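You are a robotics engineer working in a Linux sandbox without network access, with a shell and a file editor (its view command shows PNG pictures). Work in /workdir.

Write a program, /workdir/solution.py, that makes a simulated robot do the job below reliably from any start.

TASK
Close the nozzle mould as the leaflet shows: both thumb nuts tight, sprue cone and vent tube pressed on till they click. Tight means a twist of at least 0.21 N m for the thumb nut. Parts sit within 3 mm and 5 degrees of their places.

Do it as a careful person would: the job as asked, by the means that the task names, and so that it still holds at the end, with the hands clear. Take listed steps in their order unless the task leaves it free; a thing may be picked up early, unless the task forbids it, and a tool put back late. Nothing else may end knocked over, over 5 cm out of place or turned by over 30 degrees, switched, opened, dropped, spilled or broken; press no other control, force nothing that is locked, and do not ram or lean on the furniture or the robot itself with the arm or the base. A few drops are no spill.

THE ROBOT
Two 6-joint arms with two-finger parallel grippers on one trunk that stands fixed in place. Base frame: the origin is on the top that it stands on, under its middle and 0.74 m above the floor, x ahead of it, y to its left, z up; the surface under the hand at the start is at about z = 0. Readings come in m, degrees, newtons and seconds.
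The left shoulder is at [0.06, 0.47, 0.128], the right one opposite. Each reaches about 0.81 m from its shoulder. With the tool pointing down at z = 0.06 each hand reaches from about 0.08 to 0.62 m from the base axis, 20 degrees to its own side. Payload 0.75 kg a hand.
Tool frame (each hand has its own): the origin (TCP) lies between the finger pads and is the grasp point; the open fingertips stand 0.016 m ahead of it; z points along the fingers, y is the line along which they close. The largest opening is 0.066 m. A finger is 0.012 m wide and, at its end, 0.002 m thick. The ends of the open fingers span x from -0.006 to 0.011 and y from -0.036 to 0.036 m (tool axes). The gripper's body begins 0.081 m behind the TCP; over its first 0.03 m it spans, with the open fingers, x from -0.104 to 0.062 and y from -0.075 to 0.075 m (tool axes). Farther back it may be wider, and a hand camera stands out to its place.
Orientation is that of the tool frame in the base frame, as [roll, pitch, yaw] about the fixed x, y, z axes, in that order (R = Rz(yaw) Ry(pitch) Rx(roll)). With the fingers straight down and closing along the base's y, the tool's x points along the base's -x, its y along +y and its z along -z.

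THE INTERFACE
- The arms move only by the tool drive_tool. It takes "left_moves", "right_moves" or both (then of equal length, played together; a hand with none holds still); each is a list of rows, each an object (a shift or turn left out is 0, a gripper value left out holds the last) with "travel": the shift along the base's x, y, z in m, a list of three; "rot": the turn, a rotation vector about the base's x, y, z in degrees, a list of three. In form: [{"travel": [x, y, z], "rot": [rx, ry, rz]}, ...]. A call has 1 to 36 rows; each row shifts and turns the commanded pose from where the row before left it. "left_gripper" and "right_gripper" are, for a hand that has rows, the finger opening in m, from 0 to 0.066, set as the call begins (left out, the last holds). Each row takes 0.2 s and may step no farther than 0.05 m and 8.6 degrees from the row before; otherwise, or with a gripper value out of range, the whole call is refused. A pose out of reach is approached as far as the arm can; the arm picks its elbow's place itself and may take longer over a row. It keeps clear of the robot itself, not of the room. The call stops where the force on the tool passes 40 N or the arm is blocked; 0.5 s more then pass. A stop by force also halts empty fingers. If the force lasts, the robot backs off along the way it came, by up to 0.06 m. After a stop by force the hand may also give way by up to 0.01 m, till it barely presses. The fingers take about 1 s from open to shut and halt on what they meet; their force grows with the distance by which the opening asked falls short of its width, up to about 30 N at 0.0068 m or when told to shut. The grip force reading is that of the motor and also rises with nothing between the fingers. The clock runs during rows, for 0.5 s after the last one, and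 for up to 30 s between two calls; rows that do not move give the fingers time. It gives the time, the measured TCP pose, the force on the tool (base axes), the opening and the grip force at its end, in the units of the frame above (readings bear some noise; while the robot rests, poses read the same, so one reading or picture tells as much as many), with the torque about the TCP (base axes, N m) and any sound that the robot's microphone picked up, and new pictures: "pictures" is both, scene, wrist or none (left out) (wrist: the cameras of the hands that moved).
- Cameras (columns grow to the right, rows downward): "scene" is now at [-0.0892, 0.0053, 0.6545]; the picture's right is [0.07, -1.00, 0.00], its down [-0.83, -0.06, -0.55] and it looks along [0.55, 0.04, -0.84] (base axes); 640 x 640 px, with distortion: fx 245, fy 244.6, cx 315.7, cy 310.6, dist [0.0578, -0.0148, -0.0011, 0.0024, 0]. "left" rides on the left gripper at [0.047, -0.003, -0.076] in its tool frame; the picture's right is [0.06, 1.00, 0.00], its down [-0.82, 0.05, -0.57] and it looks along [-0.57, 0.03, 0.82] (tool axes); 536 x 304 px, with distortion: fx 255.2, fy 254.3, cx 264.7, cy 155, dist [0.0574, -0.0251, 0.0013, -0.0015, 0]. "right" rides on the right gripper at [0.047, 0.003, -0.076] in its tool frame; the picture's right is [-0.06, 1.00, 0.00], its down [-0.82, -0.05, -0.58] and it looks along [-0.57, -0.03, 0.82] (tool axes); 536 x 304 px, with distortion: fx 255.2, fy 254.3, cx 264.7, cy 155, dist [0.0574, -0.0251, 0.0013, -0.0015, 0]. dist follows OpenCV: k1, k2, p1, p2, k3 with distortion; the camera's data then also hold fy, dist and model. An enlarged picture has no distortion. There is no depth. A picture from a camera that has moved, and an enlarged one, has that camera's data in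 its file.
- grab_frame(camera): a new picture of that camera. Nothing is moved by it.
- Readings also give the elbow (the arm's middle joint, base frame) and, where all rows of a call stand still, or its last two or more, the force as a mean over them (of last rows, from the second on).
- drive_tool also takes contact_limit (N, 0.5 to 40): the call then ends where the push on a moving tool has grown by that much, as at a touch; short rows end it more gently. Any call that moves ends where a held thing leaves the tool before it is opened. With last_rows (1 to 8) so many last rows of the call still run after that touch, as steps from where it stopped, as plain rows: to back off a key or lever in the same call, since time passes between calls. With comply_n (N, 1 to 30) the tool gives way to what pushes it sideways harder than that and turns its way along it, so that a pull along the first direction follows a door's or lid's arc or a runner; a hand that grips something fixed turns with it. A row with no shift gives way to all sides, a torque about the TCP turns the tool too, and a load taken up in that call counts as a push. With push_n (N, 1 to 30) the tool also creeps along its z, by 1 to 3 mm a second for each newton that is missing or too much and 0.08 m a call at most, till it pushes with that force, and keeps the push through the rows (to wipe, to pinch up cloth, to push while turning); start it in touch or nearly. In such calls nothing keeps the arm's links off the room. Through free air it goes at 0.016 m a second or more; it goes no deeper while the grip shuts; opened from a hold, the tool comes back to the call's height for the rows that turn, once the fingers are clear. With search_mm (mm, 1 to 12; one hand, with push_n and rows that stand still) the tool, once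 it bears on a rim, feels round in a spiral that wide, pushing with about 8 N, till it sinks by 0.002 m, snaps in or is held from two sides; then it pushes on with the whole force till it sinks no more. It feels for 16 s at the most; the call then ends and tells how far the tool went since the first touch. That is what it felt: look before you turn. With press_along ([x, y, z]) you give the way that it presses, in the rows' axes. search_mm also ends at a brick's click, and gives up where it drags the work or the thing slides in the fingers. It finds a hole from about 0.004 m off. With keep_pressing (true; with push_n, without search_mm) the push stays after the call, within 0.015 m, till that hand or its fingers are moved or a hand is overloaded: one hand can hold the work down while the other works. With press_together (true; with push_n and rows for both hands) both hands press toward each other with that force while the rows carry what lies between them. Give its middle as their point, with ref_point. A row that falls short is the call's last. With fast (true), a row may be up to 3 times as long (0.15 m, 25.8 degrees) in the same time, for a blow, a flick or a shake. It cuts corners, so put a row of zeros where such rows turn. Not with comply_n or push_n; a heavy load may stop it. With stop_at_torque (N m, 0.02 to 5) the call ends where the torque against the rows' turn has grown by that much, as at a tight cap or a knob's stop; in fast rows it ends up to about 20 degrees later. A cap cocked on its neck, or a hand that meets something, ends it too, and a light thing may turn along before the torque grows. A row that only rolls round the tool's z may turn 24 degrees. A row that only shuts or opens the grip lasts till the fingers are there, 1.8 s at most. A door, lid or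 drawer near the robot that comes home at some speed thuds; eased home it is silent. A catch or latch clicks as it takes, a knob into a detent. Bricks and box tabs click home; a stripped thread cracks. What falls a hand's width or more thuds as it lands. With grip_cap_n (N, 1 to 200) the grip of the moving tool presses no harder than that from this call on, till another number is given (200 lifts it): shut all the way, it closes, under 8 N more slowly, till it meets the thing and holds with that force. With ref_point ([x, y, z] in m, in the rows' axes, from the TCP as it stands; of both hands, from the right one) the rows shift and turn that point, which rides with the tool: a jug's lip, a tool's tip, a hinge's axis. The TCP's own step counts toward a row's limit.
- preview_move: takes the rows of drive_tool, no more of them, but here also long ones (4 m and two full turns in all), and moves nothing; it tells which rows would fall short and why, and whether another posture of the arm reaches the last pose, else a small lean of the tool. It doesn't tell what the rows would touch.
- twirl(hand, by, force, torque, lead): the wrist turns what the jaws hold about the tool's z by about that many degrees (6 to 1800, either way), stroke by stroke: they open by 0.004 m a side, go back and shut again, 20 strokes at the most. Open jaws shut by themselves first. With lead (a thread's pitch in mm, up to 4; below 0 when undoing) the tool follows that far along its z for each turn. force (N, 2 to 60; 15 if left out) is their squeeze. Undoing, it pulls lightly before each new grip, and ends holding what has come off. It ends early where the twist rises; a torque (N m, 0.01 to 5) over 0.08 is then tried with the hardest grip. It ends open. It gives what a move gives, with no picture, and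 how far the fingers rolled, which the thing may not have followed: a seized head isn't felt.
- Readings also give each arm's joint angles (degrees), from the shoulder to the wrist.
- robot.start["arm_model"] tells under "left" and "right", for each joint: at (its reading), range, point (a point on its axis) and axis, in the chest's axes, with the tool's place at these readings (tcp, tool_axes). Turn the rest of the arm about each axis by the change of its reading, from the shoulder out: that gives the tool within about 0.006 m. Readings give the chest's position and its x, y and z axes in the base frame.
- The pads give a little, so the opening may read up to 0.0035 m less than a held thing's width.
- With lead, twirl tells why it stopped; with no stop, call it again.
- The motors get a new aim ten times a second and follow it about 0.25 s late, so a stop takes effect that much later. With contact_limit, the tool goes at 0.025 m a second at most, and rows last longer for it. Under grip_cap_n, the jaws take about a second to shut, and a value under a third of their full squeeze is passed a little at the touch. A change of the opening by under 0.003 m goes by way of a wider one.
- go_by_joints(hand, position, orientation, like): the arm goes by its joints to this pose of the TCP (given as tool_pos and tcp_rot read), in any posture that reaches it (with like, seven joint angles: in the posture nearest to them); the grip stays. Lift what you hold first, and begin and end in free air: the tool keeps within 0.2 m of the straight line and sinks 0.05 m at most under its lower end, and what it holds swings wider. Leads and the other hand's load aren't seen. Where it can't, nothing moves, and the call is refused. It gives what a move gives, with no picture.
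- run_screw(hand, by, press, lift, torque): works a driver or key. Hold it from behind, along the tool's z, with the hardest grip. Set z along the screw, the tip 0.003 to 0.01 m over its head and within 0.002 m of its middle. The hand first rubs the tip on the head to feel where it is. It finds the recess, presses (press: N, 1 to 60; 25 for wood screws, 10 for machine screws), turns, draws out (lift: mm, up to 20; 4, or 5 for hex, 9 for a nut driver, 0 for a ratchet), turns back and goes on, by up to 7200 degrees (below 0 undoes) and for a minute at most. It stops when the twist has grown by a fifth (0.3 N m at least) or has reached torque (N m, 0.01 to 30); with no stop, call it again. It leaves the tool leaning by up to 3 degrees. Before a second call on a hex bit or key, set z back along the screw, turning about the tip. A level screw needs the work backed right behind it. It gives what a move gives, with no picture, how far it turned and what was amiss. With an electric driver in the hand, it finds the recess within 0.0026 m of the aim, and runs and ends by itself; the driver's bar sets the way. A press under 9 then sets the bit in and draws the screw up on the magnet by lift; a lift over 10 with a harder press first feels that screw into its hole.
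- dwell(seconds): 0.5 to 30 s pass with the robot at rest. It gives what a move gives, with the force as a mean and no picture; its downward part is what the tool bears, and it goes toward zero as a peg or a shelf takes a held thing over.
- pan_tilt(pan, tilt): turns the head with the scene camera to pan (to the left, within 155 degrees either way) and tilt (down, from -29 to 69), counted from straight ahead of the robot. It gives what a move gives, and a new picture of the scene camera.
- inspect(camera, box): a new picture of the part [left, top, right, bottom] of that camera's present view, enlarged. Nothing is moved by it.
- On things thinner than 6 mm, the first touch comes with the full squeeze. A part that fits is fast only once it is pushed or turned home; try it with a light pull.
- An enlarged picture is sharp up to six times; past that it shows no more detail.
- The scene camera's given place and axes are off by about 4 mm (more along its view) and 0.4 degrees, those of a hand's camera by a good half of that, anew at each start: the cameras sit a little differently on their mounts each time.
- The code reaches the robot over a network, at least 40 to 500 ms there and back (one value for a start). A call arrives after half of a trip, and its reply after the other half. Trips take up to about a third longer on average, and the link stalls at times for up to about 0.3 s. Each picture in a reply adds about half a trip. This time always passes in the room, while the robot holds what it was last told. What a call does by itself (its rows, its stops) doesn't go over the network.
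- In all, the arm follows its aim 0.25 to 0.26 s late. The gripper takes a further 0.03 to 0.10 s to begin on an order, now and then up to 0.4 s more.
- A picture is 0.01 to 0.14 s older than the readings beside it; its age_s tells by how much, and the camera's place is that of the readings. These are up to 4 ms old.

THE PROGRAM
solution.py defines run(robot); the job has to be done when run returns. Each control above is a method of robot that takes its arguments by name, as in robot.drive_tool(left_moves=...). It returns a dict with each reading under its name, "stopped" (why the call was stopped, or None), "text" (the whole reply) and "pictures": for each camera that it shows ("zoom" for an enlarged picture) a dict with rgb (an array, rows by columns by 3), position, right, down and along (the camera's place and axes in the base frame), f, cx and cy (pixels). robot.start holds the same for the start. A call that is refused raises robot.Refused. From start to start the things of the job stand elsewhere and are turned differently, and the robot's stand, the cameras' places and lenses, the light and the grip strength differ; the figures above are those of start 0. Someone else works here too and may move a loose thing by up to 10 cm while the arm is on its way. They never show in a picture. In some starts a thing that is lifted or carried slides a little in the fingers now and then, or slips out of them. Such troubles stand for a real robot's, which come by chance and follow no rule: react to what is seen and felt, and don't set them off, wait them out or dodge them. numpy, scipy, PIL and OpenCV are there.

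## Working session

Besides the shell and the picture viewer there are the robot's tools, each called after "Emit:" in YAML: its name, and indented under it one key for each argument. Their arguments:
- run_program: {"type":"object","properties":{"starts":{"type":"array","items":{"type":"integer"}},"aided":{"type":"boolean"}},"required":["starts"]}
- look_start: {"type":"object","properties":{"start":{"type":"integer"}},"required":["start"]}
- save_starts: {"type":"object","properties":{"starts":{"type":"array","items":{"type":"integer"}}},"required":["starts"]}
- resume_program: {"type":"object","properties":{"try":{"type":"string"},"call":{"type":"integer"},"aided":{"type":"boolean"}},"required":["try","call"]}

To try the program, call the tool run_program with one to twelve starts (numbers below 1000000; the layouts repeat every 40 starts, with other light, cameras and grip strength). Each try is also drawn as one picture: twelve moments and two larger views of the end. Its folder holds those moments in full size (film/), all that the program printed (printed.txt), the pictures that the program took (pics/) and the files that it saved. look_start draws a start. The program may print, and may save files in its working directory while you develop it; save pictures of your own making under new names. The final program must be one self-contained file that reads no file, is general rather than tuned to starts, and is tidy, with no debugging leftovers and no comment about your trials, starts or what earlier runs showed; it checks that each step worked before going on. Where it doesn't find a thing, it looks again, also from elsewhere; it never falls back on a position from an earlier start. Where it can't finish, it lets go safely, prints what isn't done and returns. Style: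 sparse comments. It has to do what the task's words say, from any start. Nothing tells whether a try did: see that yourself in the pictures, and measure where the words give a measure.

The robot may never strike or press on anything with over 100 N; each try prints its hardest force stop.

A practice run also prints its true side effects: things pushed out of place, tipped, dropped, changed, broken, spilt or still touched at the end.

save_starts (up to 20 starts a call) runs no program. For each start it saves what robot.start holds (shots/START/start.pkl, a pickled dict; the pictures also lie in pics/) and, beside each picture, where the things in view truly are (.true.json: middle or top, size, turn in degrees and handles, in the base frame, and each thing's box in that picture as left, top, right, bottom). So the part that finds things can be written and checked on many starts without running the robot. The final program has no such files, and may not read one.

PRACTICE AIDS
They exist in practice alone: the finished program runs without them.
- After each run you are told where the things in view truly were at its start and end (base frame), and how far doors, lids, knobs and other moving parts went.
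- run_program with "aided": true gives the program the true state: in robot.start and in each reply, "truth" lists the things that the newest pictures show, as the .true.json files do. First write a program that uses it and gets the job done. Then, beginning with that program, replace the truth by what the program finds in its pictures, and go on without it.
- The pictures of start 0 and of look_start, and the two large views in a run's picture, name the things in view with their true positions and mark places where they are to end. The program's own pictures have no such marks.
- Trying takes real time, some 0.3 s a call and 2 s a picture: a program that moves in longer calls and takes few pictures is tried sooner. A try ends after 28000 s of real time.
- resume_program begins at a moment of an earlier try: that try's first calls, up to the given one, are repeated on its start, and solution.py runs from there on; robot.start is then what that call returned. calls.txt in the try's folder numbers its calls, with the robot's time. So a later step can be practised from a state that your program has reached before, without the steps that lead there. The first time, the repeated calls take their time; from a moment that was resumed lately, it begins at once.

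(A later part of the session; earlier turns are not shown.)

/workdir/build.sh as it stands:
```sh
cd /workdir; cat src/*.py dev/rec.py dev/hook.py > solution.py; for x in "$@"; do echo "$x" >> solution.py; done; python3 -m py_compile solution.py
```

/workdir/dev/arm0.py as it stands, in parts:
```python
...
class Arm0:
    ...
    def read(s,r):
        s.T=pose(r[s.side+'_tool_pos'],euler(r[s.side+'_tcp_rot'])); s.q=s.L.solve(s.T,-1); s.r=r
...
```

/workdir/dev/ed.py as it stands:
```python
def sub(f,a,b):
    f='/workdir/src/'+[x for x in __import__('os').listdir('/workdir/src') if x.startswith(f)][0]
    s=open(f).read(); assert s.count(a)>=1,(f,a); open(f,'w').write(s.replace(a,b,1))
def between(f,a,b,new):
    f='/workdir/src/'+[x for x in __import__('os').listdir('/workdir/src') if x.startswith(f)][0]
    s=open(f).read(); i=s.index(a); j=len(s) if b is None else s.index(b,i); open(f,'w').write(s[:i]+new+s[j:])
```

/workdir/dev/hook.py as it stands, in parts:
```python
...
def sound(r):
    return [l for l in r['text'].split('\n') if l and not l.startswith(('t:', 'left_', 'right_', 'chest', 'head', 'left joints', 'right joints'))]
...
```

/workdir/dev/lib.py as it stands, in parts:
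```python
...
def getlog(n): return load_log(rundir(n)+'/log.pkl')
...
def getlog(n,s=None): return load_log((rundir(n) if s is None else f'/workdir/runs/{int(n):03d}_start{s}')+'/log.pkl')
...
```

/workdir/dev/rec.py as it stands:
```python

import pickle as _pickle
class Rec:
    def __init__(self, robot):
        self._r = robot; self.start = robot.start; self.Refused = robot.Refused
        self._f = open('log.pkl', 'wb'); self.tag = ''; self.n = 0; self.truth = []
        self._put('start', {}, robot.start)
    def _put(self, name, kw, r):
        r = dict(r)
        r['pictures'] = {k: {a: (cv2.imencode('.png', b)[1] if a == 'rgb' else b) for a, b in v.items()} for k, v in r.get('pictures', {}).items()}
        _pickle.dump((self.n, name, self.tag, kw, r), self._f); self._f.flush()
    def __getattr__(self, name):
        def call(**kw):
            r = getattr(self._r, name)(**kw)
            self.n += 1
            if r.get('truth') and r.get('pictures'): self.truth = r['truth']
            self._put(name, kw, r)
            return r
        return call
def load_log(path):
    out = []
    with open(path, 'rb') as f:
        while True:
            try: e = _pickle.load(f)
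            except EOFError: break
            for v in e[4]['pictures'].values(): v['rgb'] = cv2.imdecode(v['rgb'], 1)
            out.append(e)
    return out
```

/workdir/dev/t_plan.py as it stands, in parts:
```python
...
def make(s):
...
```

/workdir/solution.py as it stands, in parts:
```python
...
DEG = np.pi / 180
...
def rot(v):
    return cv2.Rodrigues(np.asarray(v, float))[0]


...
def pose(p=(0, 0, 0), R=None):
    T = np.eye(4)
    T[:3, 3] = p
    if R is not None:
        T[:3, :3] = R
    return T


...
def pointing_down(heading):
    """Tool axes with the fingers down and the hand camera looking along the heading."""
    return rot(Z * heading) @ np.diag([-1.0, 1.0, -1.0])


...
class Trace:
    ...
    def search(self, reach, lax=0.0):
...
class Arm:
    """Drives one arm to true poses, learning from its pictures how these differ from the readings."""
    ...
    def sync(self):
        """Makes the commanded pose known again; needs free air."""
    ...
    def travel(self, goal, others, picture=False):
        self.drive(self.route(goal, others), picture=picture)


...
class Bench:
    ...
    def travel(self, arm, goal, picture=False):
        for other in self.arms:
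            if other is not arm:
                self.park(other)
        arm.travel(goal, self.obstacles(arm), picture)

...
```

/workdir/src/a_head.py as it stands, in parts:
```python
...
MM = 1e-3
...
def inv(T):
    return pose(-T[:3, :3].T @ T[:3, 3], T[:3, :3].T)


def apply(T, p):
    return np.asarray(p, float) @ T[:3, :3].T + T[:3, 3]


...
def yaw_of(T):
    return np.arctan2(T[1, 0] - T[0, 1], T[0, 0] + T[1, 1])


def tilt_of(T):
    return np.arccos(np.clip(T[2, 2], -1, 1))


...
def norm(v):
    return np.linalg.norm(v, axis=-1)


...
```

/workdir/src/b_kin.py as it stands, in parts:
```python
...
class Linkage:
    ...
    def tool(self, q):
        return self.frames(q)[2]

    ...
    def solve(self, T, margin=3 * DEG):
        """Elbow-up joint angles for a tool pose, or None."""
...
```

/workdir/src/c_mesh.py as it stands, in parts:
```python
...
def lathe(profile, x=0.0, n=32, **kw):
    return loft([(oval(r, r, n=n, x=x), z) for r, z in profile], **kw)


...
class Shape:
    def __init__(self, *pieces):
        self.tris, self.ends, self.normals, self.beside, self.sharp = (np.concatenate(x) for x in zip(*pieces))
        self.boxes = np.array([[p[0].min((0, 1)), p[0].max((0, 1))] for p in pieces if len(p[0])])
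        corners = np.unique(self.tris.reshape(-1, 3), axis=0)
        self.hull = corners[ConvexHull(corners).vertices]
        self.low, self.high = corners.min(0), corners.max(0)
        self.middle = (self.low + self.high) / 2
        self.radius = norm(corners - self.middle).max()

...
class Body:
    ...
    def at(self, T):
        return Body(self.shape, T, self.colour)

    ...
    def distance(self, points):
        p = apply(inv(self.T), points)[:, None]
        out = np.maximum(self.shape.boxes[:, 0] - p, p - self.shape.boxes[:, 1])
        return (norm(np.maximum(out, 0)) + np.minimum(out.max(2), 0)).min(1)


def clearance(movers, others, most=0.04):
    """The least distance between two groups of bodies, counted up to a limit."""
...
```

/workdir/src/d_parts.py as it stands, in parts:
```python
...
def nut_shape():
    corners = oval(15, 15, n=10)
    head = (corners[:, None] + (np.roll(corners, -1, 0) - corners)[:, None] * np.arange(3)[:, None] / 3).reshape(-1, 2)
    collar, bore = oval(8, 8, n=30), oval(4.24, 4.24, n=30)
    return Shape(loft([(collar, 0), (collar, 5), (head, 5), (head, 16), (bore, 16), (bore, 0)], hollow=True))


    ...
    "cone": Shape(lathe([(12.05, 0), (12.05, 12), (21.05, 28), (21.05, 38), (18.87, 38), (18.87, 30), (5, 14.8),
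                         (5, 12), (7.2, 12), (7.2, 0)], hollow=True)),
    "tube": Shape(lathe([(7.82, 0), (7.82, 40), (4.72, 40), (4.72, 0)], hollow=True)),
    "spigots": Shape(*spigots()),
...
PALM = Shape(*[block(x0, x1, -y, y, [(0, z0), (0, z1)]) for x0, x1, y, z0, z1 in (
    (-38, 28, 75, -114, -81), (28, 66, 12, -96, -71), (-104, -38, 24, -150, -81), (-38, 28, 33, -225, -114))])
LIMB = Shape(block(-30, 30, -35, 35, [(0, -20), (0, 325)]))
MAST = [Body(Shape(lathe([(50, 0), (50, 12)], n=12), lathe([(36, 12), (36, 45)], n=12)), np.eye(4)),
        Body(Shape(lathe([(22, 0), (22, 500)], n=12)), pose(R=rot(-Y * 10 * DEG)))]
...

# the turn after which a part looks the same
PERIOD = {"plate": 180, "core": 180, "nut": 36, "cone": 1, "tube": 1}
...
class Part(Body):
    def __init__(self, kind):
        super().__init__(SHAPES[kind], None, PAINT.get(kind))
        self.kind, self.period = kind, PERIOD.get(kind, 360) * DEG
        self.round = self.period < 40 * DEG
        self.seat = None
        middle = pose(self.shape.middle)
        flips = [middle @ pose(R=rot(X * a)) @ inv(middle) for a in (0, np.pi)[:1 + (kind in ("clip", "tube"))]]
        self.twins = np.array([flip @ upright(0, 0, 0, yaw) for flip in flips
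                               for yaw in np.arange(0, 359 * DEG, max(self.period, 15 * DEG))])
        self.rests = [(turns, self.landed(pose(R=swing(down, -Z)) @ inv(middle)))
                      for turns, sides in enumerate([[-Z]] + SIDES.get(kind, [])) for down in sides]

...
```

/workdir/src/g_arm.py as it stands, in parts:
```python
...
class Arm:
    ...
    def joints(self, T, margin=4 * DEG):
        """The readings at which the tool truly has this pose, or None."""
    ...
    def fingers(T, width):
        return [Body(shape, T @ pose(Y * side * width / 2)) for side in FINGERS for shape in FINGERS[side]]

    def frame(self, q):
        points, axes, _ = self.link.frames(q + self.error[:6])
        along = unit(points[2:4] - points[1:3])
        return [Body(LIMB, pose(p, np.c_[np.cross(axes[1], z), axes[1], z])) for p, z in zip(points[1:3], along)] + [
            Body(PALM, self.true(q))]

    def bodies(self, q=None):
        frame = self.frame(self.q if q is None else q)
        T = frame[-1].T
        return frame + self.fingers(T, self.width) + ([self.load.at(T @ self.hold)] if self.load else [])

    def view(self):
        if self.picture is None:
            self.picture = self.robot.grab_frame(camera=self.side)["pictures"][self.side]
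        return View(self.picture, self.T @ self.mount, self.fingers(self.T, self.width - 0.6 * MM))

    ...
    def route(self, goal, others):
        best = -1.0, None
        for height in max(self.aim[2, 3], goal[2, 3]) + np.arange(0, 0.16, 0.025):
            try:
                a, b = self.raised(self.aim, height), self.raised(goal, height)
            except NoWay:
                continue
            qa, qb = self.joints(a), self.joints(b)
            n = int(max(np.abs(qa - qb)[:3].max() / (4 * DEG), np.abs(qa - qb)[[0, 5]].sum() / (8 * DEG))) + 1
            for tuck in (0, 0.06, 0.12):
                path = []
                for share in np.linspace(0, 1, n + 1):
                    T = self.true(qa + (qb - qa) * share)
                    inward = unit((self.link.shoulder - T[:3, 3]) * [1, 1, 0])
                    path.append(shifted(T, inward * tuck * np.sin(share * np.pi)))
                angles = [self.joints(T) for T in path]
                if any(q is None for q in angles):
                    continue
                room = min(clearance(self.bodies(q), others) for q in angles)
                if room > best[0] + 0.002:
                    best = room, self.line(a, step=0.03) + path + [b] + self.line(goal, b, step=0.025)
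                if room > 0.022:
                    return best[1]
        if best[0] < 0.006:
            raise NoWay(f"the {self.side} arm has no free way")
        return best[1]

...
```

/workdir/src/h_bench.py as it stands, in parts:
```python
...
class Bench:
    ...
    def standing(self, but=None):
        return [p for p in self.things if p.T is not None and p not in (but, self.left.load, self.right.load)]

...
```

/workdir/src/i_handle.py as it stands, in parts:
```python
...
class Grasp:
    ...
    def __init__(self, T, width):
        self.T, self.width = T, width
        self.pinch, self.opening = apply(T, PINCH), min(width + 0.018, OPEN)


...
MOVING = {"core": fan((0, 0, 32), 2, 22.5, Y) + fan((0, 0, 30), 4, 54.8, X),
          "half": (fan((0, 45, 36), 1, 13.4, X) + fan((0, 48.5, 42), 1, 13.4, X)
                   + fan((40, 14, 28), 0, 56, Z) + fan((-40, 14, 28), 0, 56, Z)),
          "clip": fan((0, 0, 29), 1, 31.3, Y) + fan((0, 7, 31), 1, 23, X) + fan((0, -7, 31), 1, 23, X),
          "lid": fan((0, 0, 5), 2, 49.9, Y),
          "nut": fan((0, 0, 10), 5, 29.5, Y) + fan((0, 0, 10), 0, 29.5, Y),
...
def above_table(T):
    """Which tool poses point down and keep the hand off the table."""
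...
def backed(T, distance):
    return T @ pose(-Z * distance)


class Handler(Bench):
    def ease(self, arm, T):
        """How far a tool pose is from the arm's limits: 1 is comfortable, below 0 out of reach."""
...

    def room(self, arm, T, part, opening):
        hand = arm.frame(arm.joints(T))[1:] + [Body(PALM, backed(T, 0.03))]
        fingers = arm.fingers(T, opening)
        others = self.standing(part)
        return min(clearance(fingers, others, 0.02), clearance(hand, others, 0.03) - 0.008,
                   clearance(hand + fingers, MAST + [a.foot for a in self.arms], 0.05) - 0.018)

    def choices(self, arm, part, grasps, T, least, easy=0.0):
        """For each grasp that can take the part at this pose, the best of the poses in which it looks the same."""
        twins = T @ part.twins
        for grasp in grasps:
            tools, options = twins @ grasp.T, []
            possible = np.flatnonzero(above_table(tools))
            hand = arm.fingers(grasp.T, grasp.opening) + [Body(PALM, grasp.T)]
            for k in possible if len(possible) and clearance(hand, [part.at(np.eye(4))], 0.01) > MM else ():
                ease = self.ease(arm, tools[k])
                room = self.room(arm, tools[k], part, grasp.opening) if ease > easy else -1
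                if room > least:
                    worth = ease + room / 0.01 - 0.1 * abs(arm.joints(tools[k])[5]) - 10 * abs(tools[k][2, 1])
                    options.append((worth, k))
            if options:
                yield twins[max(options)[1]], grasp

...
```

```bash
cd /workdir && cat > /tmp/exp.py <<'EOF'
def run(robot):
    import re, pickle
    out = []
    for side in ("left", "right"):
      arm = Arm(robot, side)
      arm.sync()
      S = arm.link.shoulder
      sg = 1 if side == 'left' else -1
      for a0 in ((-95, -65, -40, -10, 25) if sg > 0 else (-80, -20)):
        a0 = a0 * DEG * sg
        d = np.array([np.cos(a0), np.sin(a0), 0])
        arm.travel(pose(S * [1, 1, 0] + d * 0.26 + Z * 0.22, pointing_down(a0)), [])
        for h in (-150, -90, -45, 0, 30, 60, 120, 165):
          for lean, z in ((0, 0.02), (0, 0.05), (0, 0.12), (0, 0.2), (20, 0.04), (40, 0.04), (20, 0.12)):
            a = S * [1, 1, 0] + d * 0.26 + Z * z
            rows = [{"rot": [0, 0, h]}, {"rot": (-np.cross(d, Z) * lean).tolist(), "travel": (a - arm.order[:3, 3]).tolist()}] + [{"travel": (-d * 0.01).tolist()}] * 24
            r = robot.preview_move(**{side + '_moves': rows})
            m = re.search(r'\(row (\d+): (.*?); short by ([\d.]+) m', r['text'])
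            if m:
                k = int(m[1])
                T = pose(a - d * (0.01 * (k - 2) - float(m[3])), rot(-np.cross(d, Z) * lean * DEG) @ rot(Z * h * DEG) @ arm.order[:3, :3])
                out.append((side, a0 / DEG, h, lean, z, k, m[2], T))
      arm.travel(arm.home, [])
    pickle.dump(out, open('guard.pkl', 'wb'))
EOF
cat src/*.py dev/rec.py dev/hook.py /tmp/exp.py > solution.py; ls runs/016_start23/pics
```

```text
000_left.json
000_left.png
000_right.json
000_right.png
000_scene.json
000_scene.png
023_zoom.json
023_zoom.png
```

Emit:
run_program:
  starts: [23]
  aided: true

```text
start 23: the program ran to its end; ended at 58 s after 403 calls; force stops 0; side effects: none; picture: runs/017_start23/film.png
truly, at the start (base frame, m): oval core middle [0.243, -0.213, 0.025], turned 74.0 degrees; mould half middle [0.123, 0.318, 0.028], turned -51.0 degrees; flange clip middle [0.107, -0.233, 0.022], turned -133.0 degrees; mould half middle [0.29, 0.39, 0.028], turned 74.0 degrees; flange clip middle [0.13, 0.16, 0.022], turned -163.0 degrees; mould lid middle [0.402, 0.389, 0.01], turned -86.0 degrees; thumb nut middle [0.465, -0.217, 0.008], turned -26.0 degrees; thumb nut middle [0.233, -0.002, 0.008], turned 162.0 degrees; sprue cone middle [0.418, 0.133, 0.019], turned 41.0 degrees; vent tube middle [0.418, -0.107, 0.02], turned -165.0 degrees; mould base plate middle [0.28, 0.15, 0.048], turned -90.0 degrees; leaflet middle [0.611, 0.115, 0.133], turned -88.0 degrees
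truly, at the end (base frame, m): oval core middle [0.243, -0.213, 0.025], turned 74.0 degrees; mould half middle [0.123, 0.318, 0.028], turned -51.0 degrees; flange clip middle [0.107, -0.233, 0.022], turned -133.0 degrees; mould half middle [0.29, 0.39, 0.028], turned 74.0 degrees; flange clip middle [0.13, 0.16, 0.022], turned -163.0 degrees; mould lid middle [0.402, 0.389, 0.01], turned -86.0 degrees; thumb nut middle [0.465, -0.217, 0.008], turned -26.0 degrees; thumb nut middle [0.233, -0.002, 0.008], turned 162.0 degrees; sprue cone middle [0.418, 0.133, 0.019], turned 41.0 degrees; vent tube middle [0.418, -0.107, 0.02], turned -165.0 degrees; spoke cross middle [0.34, -0.895, 0.006], turned -45.0 degrees; casting resin can middle [0.64, 0.7, 0.061], turned -70.0 degrees
```

```bash
cd /workdir && cat > /tmp/t.py <<'EOF'
exec(open('/workdir/dev/lib.py').read())
out=pickle.load(open('/workdir/runs/017_start23/guard.pkl','rb'))
from collections import Counter
print(Counter(o[6] for o in out))
D=[o for o in out if 'body' in o[6] and o[5]>2]
for lean,z in ((0, 0.02), (0, 0.05), (0, 0.12), (0, 0.2), (20, 0.04), (40, 0.04), (20, 0.12)):
    print('lean',lean,'z',z)
    for key in sorted({(o[0],round(o[1])) for o in out}):
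        row=[]
        for h in (-150, -90, -45, 0, 30, 60, 120, 165):
            m=[o for o in out if (o[0],round(o[1]))==key and o[2:5]==(h,lean,z)]
            S=np.array([0.06,0.47 if key[0]=='left' else -0.47])
            row.append(f"{norm(m[0][7][:2,3]-S)/MM:4.0f}{'b' if 'body' in m[0][6] else ' '}{'!' if m[0][5]<=2 else ' '}" if m else '   -  ')
        print('  ',key,' '.join(row))
EOF
python3 /tmp/t.py
```

```text
Counter({"the arm would meet the robot's body": 336})
lean 0 z 0.02
   ('left', -95)  148b   174b   175b   138b   151b   177b   177b   152b 
   ('left', -65)  162b   173b   161b   137b   164b   175b   170b   156b 
   ('left', -40)  161b   178b   175b   138b   165b   184b   180b   149b 
   ('left', -10)  158b   174b   175b   137b   161b   175b   176b   151b 
   ('left', 25)  162b   179b   175b   139b   167b   185b   181b   151b 
   ('right', 20)  164b   177b   170b   139b   166b   181b   177b   155b 
   ('right', 80)  159b   167b   165b   135b   160b   170b   164b   153b 
lean 0 z 0.05
   ('left', -95)  139b   171b   170b   129b   141b   171b   173b   142b 
   ('left', -65)  155b   168b   155b   127b   154b   169b   161b   136b 
   ('left', -40)  154b   173b   164b   128b   154b   175b   173b   135b 
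   ('left', -10)  151b   169b   165b   128b   151b   164b   170b   139b 
   ('left', 25)  156b   174b   165b   130b   156b   178b   175b   135b 
   ('right', 20)  156b   172b   158b   129b   155b   174b   170b   135b 
   ('right', 80)  152b   164b   155b   127b   154b   165b   159b   135b 
lean 0 z 0.12
   ('left', -95)   79b    99b    98b    70b    87b    97b    97b    74b 
   ('left', -65)   80b    98b    98b    70b    87b    97b    97b    72b 
   ('left', -40)   80b    99b    96b    68b    87b    97b    96b    72b 
   ('left', -10)   79b    99b    95b    67b    85b    96b    95b    71b 
   ('left', 25)   79b   100b    96b    69b    87b    98b    97b    73b 
   ('right', 20)   82b    99b    92b    69b    89b    99b    92b    70b 
   ('right', 80)   82b    99b    91b    68b    88b   100b    92b    69b 
lean 0 z 0.2
   ('left', -95)    -      -      -      -      -      -      -      -  
   ('left', -65)    -      -      -      -      -      -      -      -  
   ('left', -40)    -      -      -      -      -      -      -      -  
   ('left', -10)    -      -      -      -      -      -      -      -  
   ('left', 25)    -      -      -      -      -      -      -      -  
   ('right', 20)    -      -      -      -      -      -      -      -  
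   ('right', 80)    -      -      -      -      -      -      -      -  
lean 20 z 0.04
   ('left', -95)  126b   155b   152b   124b   131b   150b   156b   129b 
   ('left', -65)  142b   154b   139b   124b   142b   154b   146b   121b 
   ('left', -40)  139b   158b   150b   125b   145b   161b   157b   124b 
   ('left', -10)  136b   153b   151b   123b   136b   149b   155b   128b 
   ('left', 25)  141b   159b   150b   126b   146b   161b   158b   124b 
   ('right', 20)  141b   157b   145b   126b   145b   159b   154b   119b 
   ('right', 80)  137b   150b   142b   119b   136b   150b   143b   121b 
lean 40 z 0.04
   ('left', -95)  125b   151b   148b   130b   130b   146b   148b   132b 
   ('left', -65)  138b   148b   134b   130b   142b   148b   136b   121b 
   ('left', -40)  140b   155b   149b   131b   145b   156b   149b   128b 
   ('left', -10)  130b   149b   149b   129b   136b   144b   149b   131b 
   ('left', 25)  139b   157b   151b   131b   146b   157b   152b   128b 
   ('right', 20)  139b   154b   146b   131b   145b   156b   146b   122b 
   ('right', 80)  133b   144b   137b   125b   138b   144b   137b   123b 
lean 20 z 0.12
   ('left', -95)   79b    93b    91b    73b    84b    91b    92b    75b 
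   ('left', -65)   79b    92b    90b    72b    83b    90b    92b    75b 
   ('left', -40)   79b    92b    91b    70b    84b    90b    92b    74b 
   ('left', -10)   78b    91b    89b    69b    81b    89b    90b    72b 
   ('left', 25)   79b    92b    92b    72b    84b    91b    91b    75b 
   ('right', 20)   81b    92b    87b    70b    85b    92b    87b    72b 
   ('right', 80)   81b    92b    87b    71b    85b    92b    86b    71b 
```

View /workdir/runs/016_start23/pics/023_zoom.png

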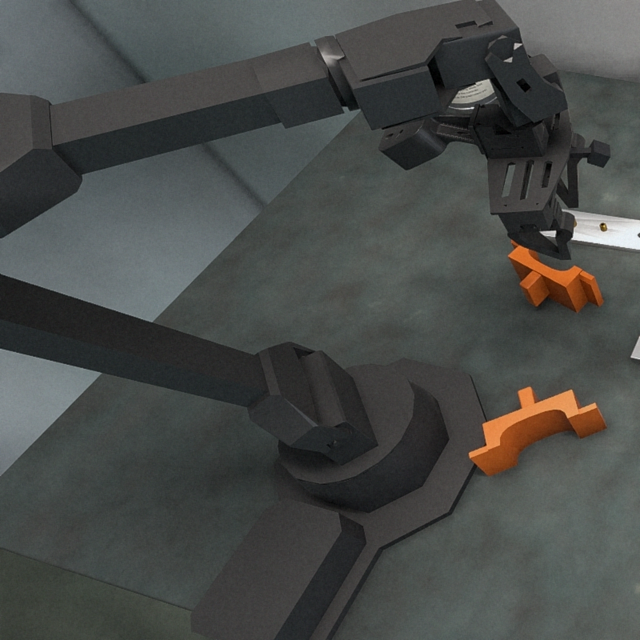

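```bash
cd /workdir && python3 - <<'EOF'
exec(open('dev/ed.py').read())
sub('c_','''    def __init__(self, *pieces):
''','''    def __init__(self, *pieces, turned=False):
        self.turned = turned
''')
sub('c_','''        p = apply(inv(self.T), points)[:, None]
''','''        p = apply(inv(self.T), points)[:, None]
        if self.shape.turned:
            p = norm(p[..., :2])[..., None] * X + p * Z
''')
sub('d_','''(bore, 16), (bore, 0)], hollow=True))''','''(bore, 16), (bore, 0)], hollow=True),
                 turned=True)''')
sub('d_','''(7.2, 12), (7.2, 0)], hollow=True)),''','''(7.2, 12), (7.2, 0)], hollow=True), turned=True),''')
sub('d_','''(4.72, 0)], hollow=True)),''','''(4.72, 0)], hollow=True), turned=True),''')
between('d_','MAST = [','# the turn after','''MAST = [Body(Shape(lathe([(50, 0), (50, 12)], n=12), lathe([(36, 12), (36, 45)], n=12), turned=True), np.eye(4)),
        Body(Shape(lathe([(22, 0), (22, 500)], n=12), turned=True), pose(R=rot(-Y * 10 * DEG)))]
FOOT = Shape(lathe([(100, 0), (100, 80)], n=12), lathe([(55, 80), (55, 150)], n=12), turned=True)

''')
sub('d_','''        self.round = self.period < 40 * DEG
''','''        self.round = self.shape.turned
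''')
sub('g_','''room = min(clearance(self.bodies(q), others) for q in angles)''','''room = min(min(clearance(b, others), clearance(b[2:], [self.foot])) for b in map(self.bodies, angles))''')
EOF
export OMP_NUM_THREADS=1 OPENBLAS_NUM_THREADS=1; (timeout 550 python3 dev/t_plan.py $(seq 0 19) > /tmp/a.txt 2>&1 & timeout 550 python3 dev/t_plan.py $(seq 20 39) > /tmp/b.txt 2>&1; wait); cat /tmp/a.txt /tmp/b.txt | sed 's/[a-z]*:r0.0>//g' | tr -s ' ' | paste - - - -
```

```text
0 1 clip:R clip:r6/6> nut:R 	1 1 clip:R nut:R 	2 1 	3 1 half:l6/6> clip:l0/0>R clip:l0/0> nut:R 
4 1 	5 1 half:l30/30> 	6 2 nut:l6/6> 	7 1 tube:r12/12>
8 1 core:r6/6> half:l0/0> clip:R nut:R nut:l12/12> 	9 1 half:l0/0> nut:l18/18> 	10 1 tube:l6/6>	11 1 
12 1 nut:l6/6> cone:r6/6>	13 1 cone:r6/6> 	14 1 	15 1 half:l0/0> clip:R clip:r12/12> nut:R 
16 2 clip:r12/12> nut:l6/6>	17 1 half:l0/0> nut:r12/12> tube:l6/6>	18 1 half:l0/0> 	19 1 clip:R nut:R nut:l12/12> 
20 1 	21 1 clip:r6/6> 	22 1 clip:R nut:R nut:r6/6> 	23 1 half:l30/30> 
24 1 	25 1 	26 1 half:l18/18> clip:R nut:R 	27 1 clip:R nut:R 
28 1 clip:l12/12> nut:r24/24>	29 1 nut:r12/12> 	30 1 clip:r6/6> 	31 1 
32 1 core:l12/12> nut:l6/6> 	33 1 half:l6/6> tube:l6/6>	34 1 core:l18/18> nut:l12/12> cone:r6/6>	35 1 clip:R nut:R 
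36 1 nut:l12/12>	37 1 half:l0/0> 	38 1 cone:r6/6>	39 1 
```

```bash
cd /workdir && sh build.sh
```

```text
(no output)
```

Emit:
run_program:
  starts: [1,3,5,23]
  aided: true

```text
start 1: the program ran to its end; ended at 1172 s after 417 calls; force stops 0; side effects: none; picture: runs/018_start1/film.png
truly, at the start (base frame, m): oval core middle [0.484, -0.3, 0.025], turned 126.0 degrees; mould half middle [0.33, 0.323, 0.028], turned 47.0 degrees; flange clip middle [0.449, 0.138, 0.022], turned -74.0 degrees; mould half middle [0.174, 0.038, 0.028], turned -145.0 degrees; flange clip middle [0.387, -0.314, 0.022], turned 84.0 degrees; mould lid middle [0.468, 0.304, 0.01], turned 103.0 degrees; thumb nut middle [0.072, -0.094, 0.008], turned 104.0 degrees; thumb nut middle [0.325, -0.142, 0.008], turned -18.0 degrees; sprue cone middle [0.43, -0.075, 0.019], turned 40.0 degrees; vent tube middle [0.494, -0.155, 0.02], turned 128.0 degrees; mould base plate middle [0.33, 0.05, 0.048], turned -90.0 degrees; leaflet middle [0.649, 0.03, 0.133], turned -94.0 degrees
truly, at the end (base frame, m): mould half middle [0.303, 0.05, 0.042], turned 90.0 degrees; flange clip middle [0.331, 0.109, 0.036], turned 90.0 degrees; mould half middle [0.357, 0.05, 0.042], turned -90.0 degrees; flange clip middle [0.331, -0.011, 0.036], turned -90.0 degrees; mould lid middle [0.33, 0.05, 0.08], turned -90.0 degrees; thumb nut middle [0.33, 0.128, 0.088], turned 171.0 degrees; thumb nut middle [0.33, -0.029, 0.088], turned -46.0 degrees; sprue cone middle [0.33, 0.07, 0.099], turned 123.0 degrees; vent tube middle [0.33, 0.024, 0.1], turned -77.0 degrees; casting resin can middle [0.69, 0.6, 0.061], turned -70.0 degrees

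start 3: the program ran to its end; ended at 1314 s after 495 calls; force stops 0; side effects: none; picture: runs/018_start3/film.png
truly, at the start (base frame, m): oval core middle [0.469, -0.256, 0.025], turned 147.0 degrees; mould half middle [0.475, 0.082, 0.028], turned -123.0 degrees; flange clip middle [0.222, 0.238, 0.022], turned 129.0 degrees; mould half middle [0.299, 0.271, 0.028], turned 76.0 degrees; flange clip middle [0.168, 0.148, 0.022], turned -20.0 degrees; mould lid middle [0.489, 0.288, 0.01], turned -101.0 degrees; thumb nut middle [0.453, -0.127, 0.008], turned -78.0 degrees; thumb nut middle [0.441, -0.03, 0.008], turned 163.0 degrees; sprue cone middle [0.17, -0.152, 0.019], turned 176.0 degrees; vent tube middle [0.431, -0.173, 0.02], turned 140.0 degrees; mould base plate middle [0.33, 0.05, 0.048], turned -90.0 degrees; leaflet middle [0.655, 0.114, 0.133], turned -89.0 degrees
truly, at the end (base frame, m): mould half middle [0.357, 0.05, 0.042], turned -90.0 degrees; flange clip middle [0.332, 0.11, 0.036], turned 90.0 degrees; mould half middle [0.303, 0.05, 0.042], turned 89.0 degrees; flange clip middle [0.33, -0.009, 0.036], turned -90.0 degrees; mould lid middle [0.329, 0.05, 0.08], turned -90.0 degrees; thumb nut middle [0.33, -0.029, 0.088], turned -158.0 degrees; thumb nut middle [0.33, 0.128, 0.088], turned -76.0 degrees; sprue cone middle [0.329, 0.07, 0.099], turned -102.0 degrees; vent tube middle [0.33, 0.024, 0.1], turned 19.0 degrees; casting resin can middle [0.69, 0.6, 0.061], turned -70.0 degrees
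left clip: the clip is not where it was

start 5: the program ran to its end; ended at 1099 s after 438 calls; force stops 0; side effects: none; picture: runs/018_start5/film.png
truly, at the start (base frame, m): oval core middle [0.436, 0.267, 0.025], turned -86.0 degrees; mould half middle [0.214, 0.43, 0.028], turned 102.0 degrees; flange clip middle [0.496, 0.142, 0.022], turned 79.0 degrees; mould half middle [0.132, 0.168, 0.028], turned 42.0 degrees; flange clip middle [0.189, -0.169, 0.022], turned 18.0 degrees; mould lid middle [0.462, 0.471, 0.01], turned -115.0 degrees; thumb nut middle [0.179, -0.227, 0.008], turned -151.0 degrees; thumb nut middle [0.227, -0.006, 0.008], turned -122.0 degrees; sprue cone middle [0.289, -0.159, 0.019], turned -38.0 degrees; vent tube middle [0.436, -0.042, 0.02], turned 41.0 degrees; mould base plate middle [0.33, 0.15, 0.048], turned -90.0 degrees; leaflet middle [0.667, 0.241, 0.133], turned -90.0 degrees
truly, at the end (base frame, m): mould half middle [0.302, 0.15, 0.042], turned 90.0 degrees; flange clip middle [0.33, 0.21, 0.036], turned 90.0 degrees; mould half middle [0.356, 0.15, 0.042], turned -90.0 degrees; flange clip middle [0.328, 0.089, 0.036], turned -90.0 degrees; mould lid middle [0.33, 0.149, 0.08], turned -90.0 degrees; thumb nut middle [0.329, 0.072, 0.088], turned -85.0 degrees; thumb nut middle [0.33, 0.229, 0.088], turned -85.0 degrees; sprue cone middle [0.33, 0.169, 0.099], turned 35.0 degrees; vent tube middle [0.33, 0.123, 0.1], turned 152.0 degrees; spoke cross middle [0.39, -0.895, 0.006], turned -45.0 degrees

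start 23: the program ran to its end; ended at 478 s after 216 calls; force stops 0; side effects: none; picture: runs/018_start23/film.png
truly, at the start (base frame, m): oval core middle [0.243, -0.213, 0.025], turned 74.0 degrees; mould half middle [0.123, 0.318, 0.028], turned -51.0 degrees; flange clip middle [0.107, -0.233, 0.022], turned -133.0 degrees; mould half middle [0.29, 0.39, 0.028], turned 74.0 degrees; flange clip middle [0.13, 0.16, 0.022], turned -163.0 degrees; mould lid middle [0.402, 0.389, 0.01], turned -86.0 degrees; thumb nut middle [0.465, -0.217, 0.008], turned -26.0 degrees; thumb nut middle [0.233, -0.002, 0.008], turned 162.0 degrees; sprue cone middle [0.418, 0.133, 0.019], turned 41.0 degrees; vent tube middle [0.418, -0.107, 0.02], turned -165.0 degrees; mould base plate middle [0.28, 0.15, 0.048], turned -90.0 degrees; leaflet middle [0.611, 0.115, 0.133], turned -88.0 degrees
truly, at the end (base frame, m): oval core middle [0.28, 0.149, 0.039], turned 90.0 degrees; mould half middle [0.123, 0.318, 0.028], turned -51.0 degrees; flange clip middle [0.107, -0.233, 0.022], turned -133.0 degrees; mould half middle [0.29, 0.39, 0.028], turned 74.0 degrees; flange clip middle [0.13, 0.16, 0.022], turned -163.0 degrees; mould lid middle [0.402, 0.389, 0.01], turned -86.0 degrees; thumb nut middle [0.465, -0.217, 0.008], turned -26.0 degrees; thumb nut middle [0.233, -0.002, 0.008], turned 162.0 degrees; sprue cone middle [0.418, 0.133, 0.019], turned 41.0 degrees; vent tube middle [0.418, -0.107, 0.02], turned -165.0 degrees; spoke cross middle [0.34, -0.895, 0.006], turned -45.0 degrees; casting resin can middle [0.64, 0.7, 0.061], turned -70.0 degrees
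far half: there is no way to take the half
far half: there is no way to take the half
far half: there is no way to take the half
far half: there is no way to take the half
far half: there is no way to take the half
far half: there is no way to take the half
far half: there is no way to take the half
far half: there is no way to take the half
Stopped: far half failed. Not done: far half, near half, right clip, left clip, lid, right nut, left nut, sprue cone, vent tube, tightening.
```

```bash
cd /workdir; cat > /tmp/t.py <<'EOF'
exec(open('/workdir/dev/t_plan.py').read())
for s,xy in ((23,(.1,.3)),):
    J=make(s); p=min((p for p in J.things if p.kind=='half'),key=lambda p:norm(p.T[:2,3]-xy)); a=J.left
    print(s,p.T[:2,3],yaw_of(p.T)/DEG, 'handle',apply(p.T,[0,.045,0])[:2])
    for i,g in enumerate(MOVING['half'][:240]):
        T=p.T@g.T
        if not above_table(T): continue
        hand=a.fingers(g.T,g.opening)+[Body(PALM,g.T)]
        c=clearance(hand,[p.at(np.eye(4))],0.01)
        q=a.link.solve(T,-1)
        e=J.ease(a,T)
        if c>0 and e>0: print(i,'   lean',round(180-tilt_of(T)/DEG),T[:3,2],'self',round(c/MM,1),'ease',round(e,2),'room',round(J.room(a,T,p,g.opening)/MM,1),'fing',round(clearance(a.fingers(T,g.opening),[a.foot],.1)/MM),'palm',round(clearance([Body(PALM,T)],[a.foot],.1)/MM),'fore',round(clearance(a.frame(q)[1:2],[a.foot],.1)/MM),(q/DEG).round())
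EOF
python3 /tmp/t.py; grep -v "  look\|  hold" runs/018_start23/notes.txt | cut -c1-220 | sed -n '1,60p'
```

```text
23 [0.1 0.3] -51.0 handle [0.14 0.33]
21    lean 54 [-0.63 -0.51 -0.59] self 9.0 ease 0.68 room -13.1 fing 14 palm 5 fore 100 [ -9.  13. 138. -38.  76. 158.]
22    lean 48 [-0.58 -0.47 -0.67] self 9.0 ease 0.87 room -14.8 fing 14 palm 3 fore 100 [-12.   7. 139. -37.  73. 153.]
23    lean 42 [-0.52 -0.42 -0.74] self 9.0 ease 1.0 room -6.7 fing 14 palm 11 fore 100 [-15.   2. 140. -35.  70. 148.]
24    lean 36 [-0.46 -0.37 -0.81] self 9.0 ease 1.0 room -3.8 fing 14 palm 20 fore 100 [-20.  -3. 141. -33.  67. 141.]
25    lean 30 [-0.39 -0.31 -0.87] self 9.0 ease 1.0 room -3.7 fing 14 palm 27 fore 100 [-25.  -8. 141. -30.  64. 133.]
26    lean 24 [-0.32 -0.26 -0.91] self 9.0 ease 1.0 room -3.5 fing 14 palm 28 fore 100 [-31. -12. 142. -26.  61. 125.]
27    lean 18 [-0.24 -0.19 -0.95] self 9.0 ease 1.0 room -3.3 fing 15 palm 28 fore 100 [-38. -14. 142. -21.  58. 114.]
28    lean 12 [-0.16 -0.13 -0.98] self 7.2 ease 1.0 room -2.5 fing 15 palm 28 fore 100 [-46. -16. 142. -14.  56. 103.]
29    lean 6 [-0.08 -0.07 -0.99] self 5.0 ease 1.0 room -1.1 fing 17 palm 28 fore 100 [-54. -17. 141.  -7.  55.  91.]
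30    lean 0 [-0. -0. -1.] self 2.9 ease 1.0 room 0.6 fing 19 palm 28 fore 100 [-62. -16. 141.  -0.  55.  79.]
31    lean 6 [ 0.08  0.07 -0.99] self 1.0 ease 1.0 room 2.2 fing 20 palm 29 fore 100 [-70. -15. 140.   7.  57.  67.]
87    lean 18 [ 0.24  0.19 -0.95] self 0.3 ease 1.0 room 4.2 fing 22 palm 30 fore 100 [ -81.  -10.  138.   18.   62. -130.]
88    lean 12 [ 0.16  0.13 -0.98] self 2.0 ease 1.0 room 3.0 fing 21 palm 28 fore 100 [ -75.  -13.  139.   13.   59. -121.]
89    lean 6 [ 0.08  0.07 -0.99] self 4.0 ease 1.0 room 1.9 fing 20 palm 28 fore 100 [ -68.  -15.  140.    7.   57. -111.]
90    lean 0 [ 0.  0. -1.] self 5.9 ease 1.0 room 0.4 fing 18 palm 28 fore 100 [-60. -17. 141.   0.  56. -99.]
91    lean 6 [-0.08 -0.07 -0.99] self 8.0 ease 1.0 room -1.3 fing 17 palm 28 fore 100 [-52. -17. 142.  -7.  55. -87.]
92    lean 12 [-0.16 -0.13 -0.98] self 9.0 ease 1.0 room -2.7 fing 15 palm 28 fore 100 [-44. -16. 142. -14.  56. -75.]
93    lean 18 [-0.24 -0.19 -0.95] self 9.0 ease 1.0 room -3.2 fing 15 palm 28 fore 100 [-36. -14. 142. -21.  58. -64.]
94    lean 24 [-0.32 -0.26 -0.91] self 9.0 ease 1.0 room -3.6 fing 14 palm 28 fore 100 [-30. -11. 142. -26.  61. -53.]
95    lean 30 [-0.39 -0.31 -0.87] self 9.0 ease 1.0 room -3.8 fing 14 palm 19 fore 100 [-24.  -7. 141. -30.  64. -45.]
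96    lean 36 [-0.46 -0.37 -0.81] self 9.0 ease 1.0 room -7.5 fing 14 palm 11 fore 100 [-18.  -2. 141. -33.  66. -37.]
97    lean 42 [-0.52 -0.42 -0.74] self 9.0 ease 1.0 room -11.6 fing 14 palm 6 fore 100 [-14.   3. 140. -35.  69. -31.]
98    lean 48 [-0.58 -0.47 -0.67] self 9.0 ease 1.0 room -10.5 fing 14 palm 8 fore 100 [-11.   9. 139. -37.  72. -26.]
141    lean 54 [-0.63 -0.51 -0.59] self 9.0 ease 0.71 room -10.9 fing 15 palm 7 fore 100 [ -8.  11. 137. -37.  77. 157.]
142    lean 48 [-0.58 -0.47 -0.67] self 9.0 ease 0.9 room -8.6 fing 15 palm 9 fore 100 [-11.   6. 138. -36.  75. 152.]
143    lean 42 [-0.52 -0.42 -0.74] self 9.0 ease 1.0 room -2.7 fing 15 palm 17 fore 100 [-15.   1. 139. -34.  72. 147.]
144    lean 36 [-0.46 -0.37 -0.81] self 9.0 ease 1.0 room -2.6 fing 15 palm 26 fore 100 [-19.  -4. 140. -32.  69. 141.]
145    lean 30 [-0.39 -0.31 -0.87] self 9.0 ease 1.0 room -2.3 fing 16 palm 28 fore 100 [-24.  -9. 141. -29.  66. 133.]
146    lean 24 [-0.32 -0.26 -0.91] self 9.0 ease 1.0 room -2.0 fing 16 palm 28 fore 100 [-30. -12. 141. -25.  63. 125.]
147    lean 18 [-0.24 -0.19 -0.95] self 9.0 ease 1.0 room -0.9 fing 17 palm 28 fore 100 [-37. -15. 141. -20.  60. 115.]
148    lean 12 [-0.16 -0.13 -0.98] self 9.0 ease 1.0 room 0.8 fing 19 palm 28 fore 100 [-45. -17. 141. -14.  58. 104.]
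149    lean 6 [-0.08 -0.07 -0.99] self 9.0 ease 1.0 room 2.2 fing 20 palm 28 fore 100 [-53. -18. 141.  -7.  57.  92.]
150    lean 0 [-0. -0. -1.] self 7.7 ease 1.0 room 3.4 fing 21 palm 28 fore 100 [-61. -17. 140.  -0.  57.  80.]
151    lean 6 [ 0.08  0.07 -0.99] self 5.8 ease 1.0 room 4.5 fing 23 palm 29 fore 100 [-69. -16. 140.   7.  58.  69.]
152    lean 12 [ 0.16  0.13 -0.98] self 3.4 ease 1.0 room 5.6 fing 24 palm 30 fore 100 [-76. -13. 139.  13.  60.  58.]
153    lean 18 [ 0.24  0.19 -0.95] self 1.2 ease 1.0 room 6.6 fing 25 palm 34 fore 100 [-82. -10. 138.  17.  63.  50.]
205    lean 30 [ 0.39  0.31 -0.87] self 1.2 ease 1.0 room 8.4 fing 26 palm 36 fore 100 [ -90.   -3.  136.   24.   69. -143.]
206    lean 24 [ 0.32  0.26 -0.91] self 2.5 ease 1.0 room 7.6 fing 26 palm 32 fore 100 [ -86.   -7.  137.   21.   66. -136.]
207    lean 18 [ 0.24  0.19 -0.95] self 4.2 ease 1.0 room 6.6 fing 25 palm 29 fore 100 [ -80.  -11.  138.   18.   63. -129.]
208    lean 12 [ 0.16  0.13 -0.98] self 6.3 ease 1.0 room 5.6 fing 24 palm 28 fore 100 [ -74.  -14.  139.   13.   61. -120.]
209    lean 6 [ 0.08  0.07 -0.99] self 8.5 ease 1.0 room 4.4 fing 22 palm 28 fore 100 [ -67.  -16.  140.    7.   58. -109.]
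210    lean 0 [ 0.  0. -1.] self 9.0 ease 1.0 room 3.1 fing 21 palm 28 fore 100 [-59. -18. 140.   0.  57. -98.]
211    lean 6 [-0.08 -0.07 -0.99] self 9.0 ease 1.0 room 1.9 fing 20 palm 28 fore 100 [-51. -18. 141.  -7.  57. -86.]
212    lean 12 [-0.16 -0.13 -0.98] self 9.0 ease 1.0 room 0.5 fing 19 palm 28 fore 100 [-43. -17. 141. -14.  58. -74.]
213    lean 18 [-0.24 -0.19 -0.95] self 9.0 ease 1.0 room -1.1 fing 17 palm 28 fore 100 [-35. -15. 141. -20.  60. -63.]
214    lean 24 [-0.32 -0.26 -0.91] self 9.0 ease 1.0 room -1.8 fing 16 palm 28 fore 100 [-28. -12. 141. -25.  63. -53.]
215    lean 30 [-0.39 -0.31 -0.87] self 9.0 ease 1.0 room -2.4 fing 16 palm 25 fore 100 [-23.  -8. 140. -29.  65. -45.]
216    lean 36 [-0.46 -0.37 -0.81] self 9.0 ease 1.0 room -4.6 fing 15 palm 17 fore 100 [-18.  -3. 140. -32.  68. -38.]
217    lean 42 [-0.52 -0.42 -0.74] self 9.0 ease 1.0 room -7.6 fing 15 palm 11 fore 100 [-13.   2. 139. -34.  71. -32.]
218    lean 48 [-0.58 -0.47 -0.67] self 9.0 ease 1.0 room -8.3 fing 15 palm 11 fore 100 [-10.   7. 138. -36.  74. -26.]
219    lean 54 [-0.63 -0.51 -0.59] self 9.0 ease 1.0 room -11.2 fing 15 palm 7 fore 100 [ -7.  13. 137. -37.  77. -22.]
5 found leaflet 1.0 [0.61 0.12] -88.4
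6 found plate 0.85 [0.27 0.16] 90.2
7 found lid 0.83 [0.39 0.40] -86.2
8 found half 0.96 [0.09 0.31] -50.9
9 found half 0.97 [0.31 0.39] 74.1
10 found core 0.98 [0.24 -0.21] 74.6
11 found clip 0.95 [0.10 -0.23] -133.1
12 found clip 0.97 [0.12 0.17] -162.7
13 found tube 1.0 [0.41 -0.10] 5.4
14 found nut 0.93 [0.23 0.00] 0.71
15 found nut 0.88 [0.46 -0.21] 27.0
16 found cone 0.96 [0.41 0.14] -4.0
22 ===== core 45.7
22 relay right core [0.13 0.01] leans 0.00 0.00 tilts 0.00 0.00 22.5
31 pick core [-4.0 -7.9 62.1]
32 pick core [-0.93 -1.7 27.7]
33 pick core [-0.75 -1.5 1.1]
34 pick core [0.18 -0.76 -0.28]
35 gripped 21.1 22.5 33.7
47 pick core [2.4 -0.68 63.2]
48 pick core [0.84 -2.5 28.4]
49 pick core [-0.76 -1.8 2.2]
50 pick core [-1.7 -1.4 -0.60]
51 pick core [-1.2 -1.2 0.11]
52 gripped 21.1 22.5 32.9
56 gauge [0.77 0.72 29.9 0.15 -0.16 0.06] aim [-0.03 0.01 27.9] F [0.28 -0.75 2.3] []
57 gauge [0.48 0.51 18.4 0.07 -0.16 0.07] aim [0.00 -0.00 19.0] F [0.35 -0.60 2.3] []
58 gauge [0.44 -0.36 8.8 0.14 -0.15 0.15] aim [-0.01 -0.02 7.0] F [0.53 -0.83 2.4] []
59 gauge [0.68 -0.26 -0.01 0.09 0.06 0.16] aim [-0.08 -0.02 -2.0] F [0.46 -0.06 7.5] []
63   examh [137 0.98] [0.06 0.18 0.38 -0.03 -0.03 0.11]
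63   examH [137 0.98] [0.06 0.18 0.38 -0.03 -0.03 0.11]
63 SEATED core [0.49 -0.20 0.38 0.03 -0.03 0.27]
63 ===== far half 162.5
63 TROUBLE far half there is no way to take the half
67 ===== far half 166.9
71   guess half [[0.92 0.26] [0.92 0.26] [0.92 0.22] [0.91 0.23] [0.71 179.8]]
75   confirm0 0.93
75   confirm1 0.93
75   confirm2 0.93
75 CONFIRM half [[0.93 0.18] [0.93 0.18] [0.92 0.18] [0.92 0.18]] [115.5 323.4 28.3] off rest 0.18 0.05 [TRUE [7.5 -5.4 -0.26] 0]
76 review lid 184 0.96
77 review half 364 0.96
78 review half 127 0.98
79 review clip 153 0.94
80 review clip 149 0.97
81 review tube 67 1.0
82 review nut 86 0.91
83 review nut 72 0.87
84 review cone 173 0.96
84 TROUBLE far half there is no way to take the half
88 ===== far half 207.5
92   guess half [[0.94 0.31] [0.94 0.30] [0.92 0.24] [0.92 0.26] [0.72 179.7]]
96   confirm0 0.94
96   confirm1 0.94
96   confirm2 0.94
96 CONFIRM half [[0.94 0.21] [0.94 0.21] [0.94 0.22] [0.94 0.21]] [115.4 323.4 28.3] off rest 0.21 0.10 [TRUE [7.6 -5.4 -0.34] 0]
97 review lid 184 0.97
98 review half 363 0.94
99 review half 124 0.98
100 review clip 153 0.94
```

```bash
cd /workdir && python3 - <<'EOF'
exec(open('dev/ed.py').read())
sub('g_','''    def view(self):
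''','''    def off_foot(self, q, width):
        """How far the hand stays outside the space that the robot keeps free round the arm's foot."""
        T = self.link.tool(q)
        return clearance(self.fingers(T, width) + [Body(PALM, T)], [self.foot], 0.06) - 0.012

    def view(self):
''')
sub('g_','''room = min(min(clearance(b, others), clearance(b[2:], [self.foot])) for b in map(self.bodies, angles))''',
'''room = min(min(clearance(self.bodies(q), others), self.off_foot(q, self.width)) for q in angles)''')
between('i_','    def room(','    def choices','''    def room(self, arm, T, part, opening):
        q, fingers, others = arm.joints(T), arm.fingers(T, opening), self.standing(part)
        hand = arm.frame(q)[1:] + [Body(PALM, backed(T, 0.03))]
        return min(clearance(fingers, others, 0.02), clearance(hand, others, 0.03) - 0.008,
                   clearance(hand + fingers, MAST, 0.05) - 0.018, arm.off_foot(q, opening))

''')
EOF
grep -h "side effects" runs/015_start{1,5,12}/*.txt | cut -c1-300 | head; ls runs/015_start5; for s in 1 5 12; do echo == $s; grep -n -B6 -A2 "TROUBLE" runs/015_start$s/notes.txt | cut -c1-200 | head -12; done
```

```text
calls.txt
dbg
film
film.png
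log.pkl
notes.txt
pics
printed.txt
solution.py
== 1
== 5
== 12
```

```bash
cd /workdir && for s in 1 5 12; do echo == $s; head -3 runs/015_start$s/printed.txt | cut -c1-200; done; cat > /tmp/t.py <<'EOF'
exec(open('/workdir/dev/lib.py').read())
for s in (1,5,12):
    log=getlog(15,s)
    for i,e in enumerate(log):
        if e[4].get('stopped'):
            print(s,i,e[4]['stopped'],sound(e[4]))
            for k in (i-2,i-1,i,i+1):
                r=log[k][4]; sd='left' if 'left_moves' in e[2] else 'right'
                if sd+'_tool_pos' in r: print('   ',k,log[k][1],r['t'],r[sd+'_tool_pos'],r[sd+'_gripper_width'],len(log[k][2].get(sd+'_moves',[])))
EOF
python3 /tmp/t.py
```

```text
== 1
right clip: the clip is not where it was
lid: the left arm was stopped on its way: stopped in row 9 (left hand): the held thing left the tool; the commanded pose is now the measured one
lid: the lid does not go home
== 5
core: the core slipped out
Stopped: not found: core. Not done: core, far half, near half, right clip, left clip, lid, right nut, left nut, sprue cone, vent tube
== 12
core: the left arm was stopped on its way: stopped in row 16 (left hand): the held thing left the tool; the commanded pose is now the measured one
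Stopped: not found: core. Not done: core, far half, near half, right clip, left clip, lid, right nut, left nut, sprue cone, vent tube
1 161 stopped in row 9 (left hand): the held thing left the tool; the commanded pose is now the measured one ['stopped in row 9 (left hand): the held thing left the tool; the commanded pose is now the measured one']Traceback (most recent call last):
  File "/tmp/t.py", line 9, in <module>
    if sd+'_tool_pos' in r: print('   ',k,log[k][1],r['t'],r[sd+'_tool_pos'],r[sd+'_gripper_width'],len(log[k][2].get(sd+'_moves',[])))
                                                                                                        ^^^^^^^^^^^^^
AttributeError: 'str' object has no attribute 'get'
```

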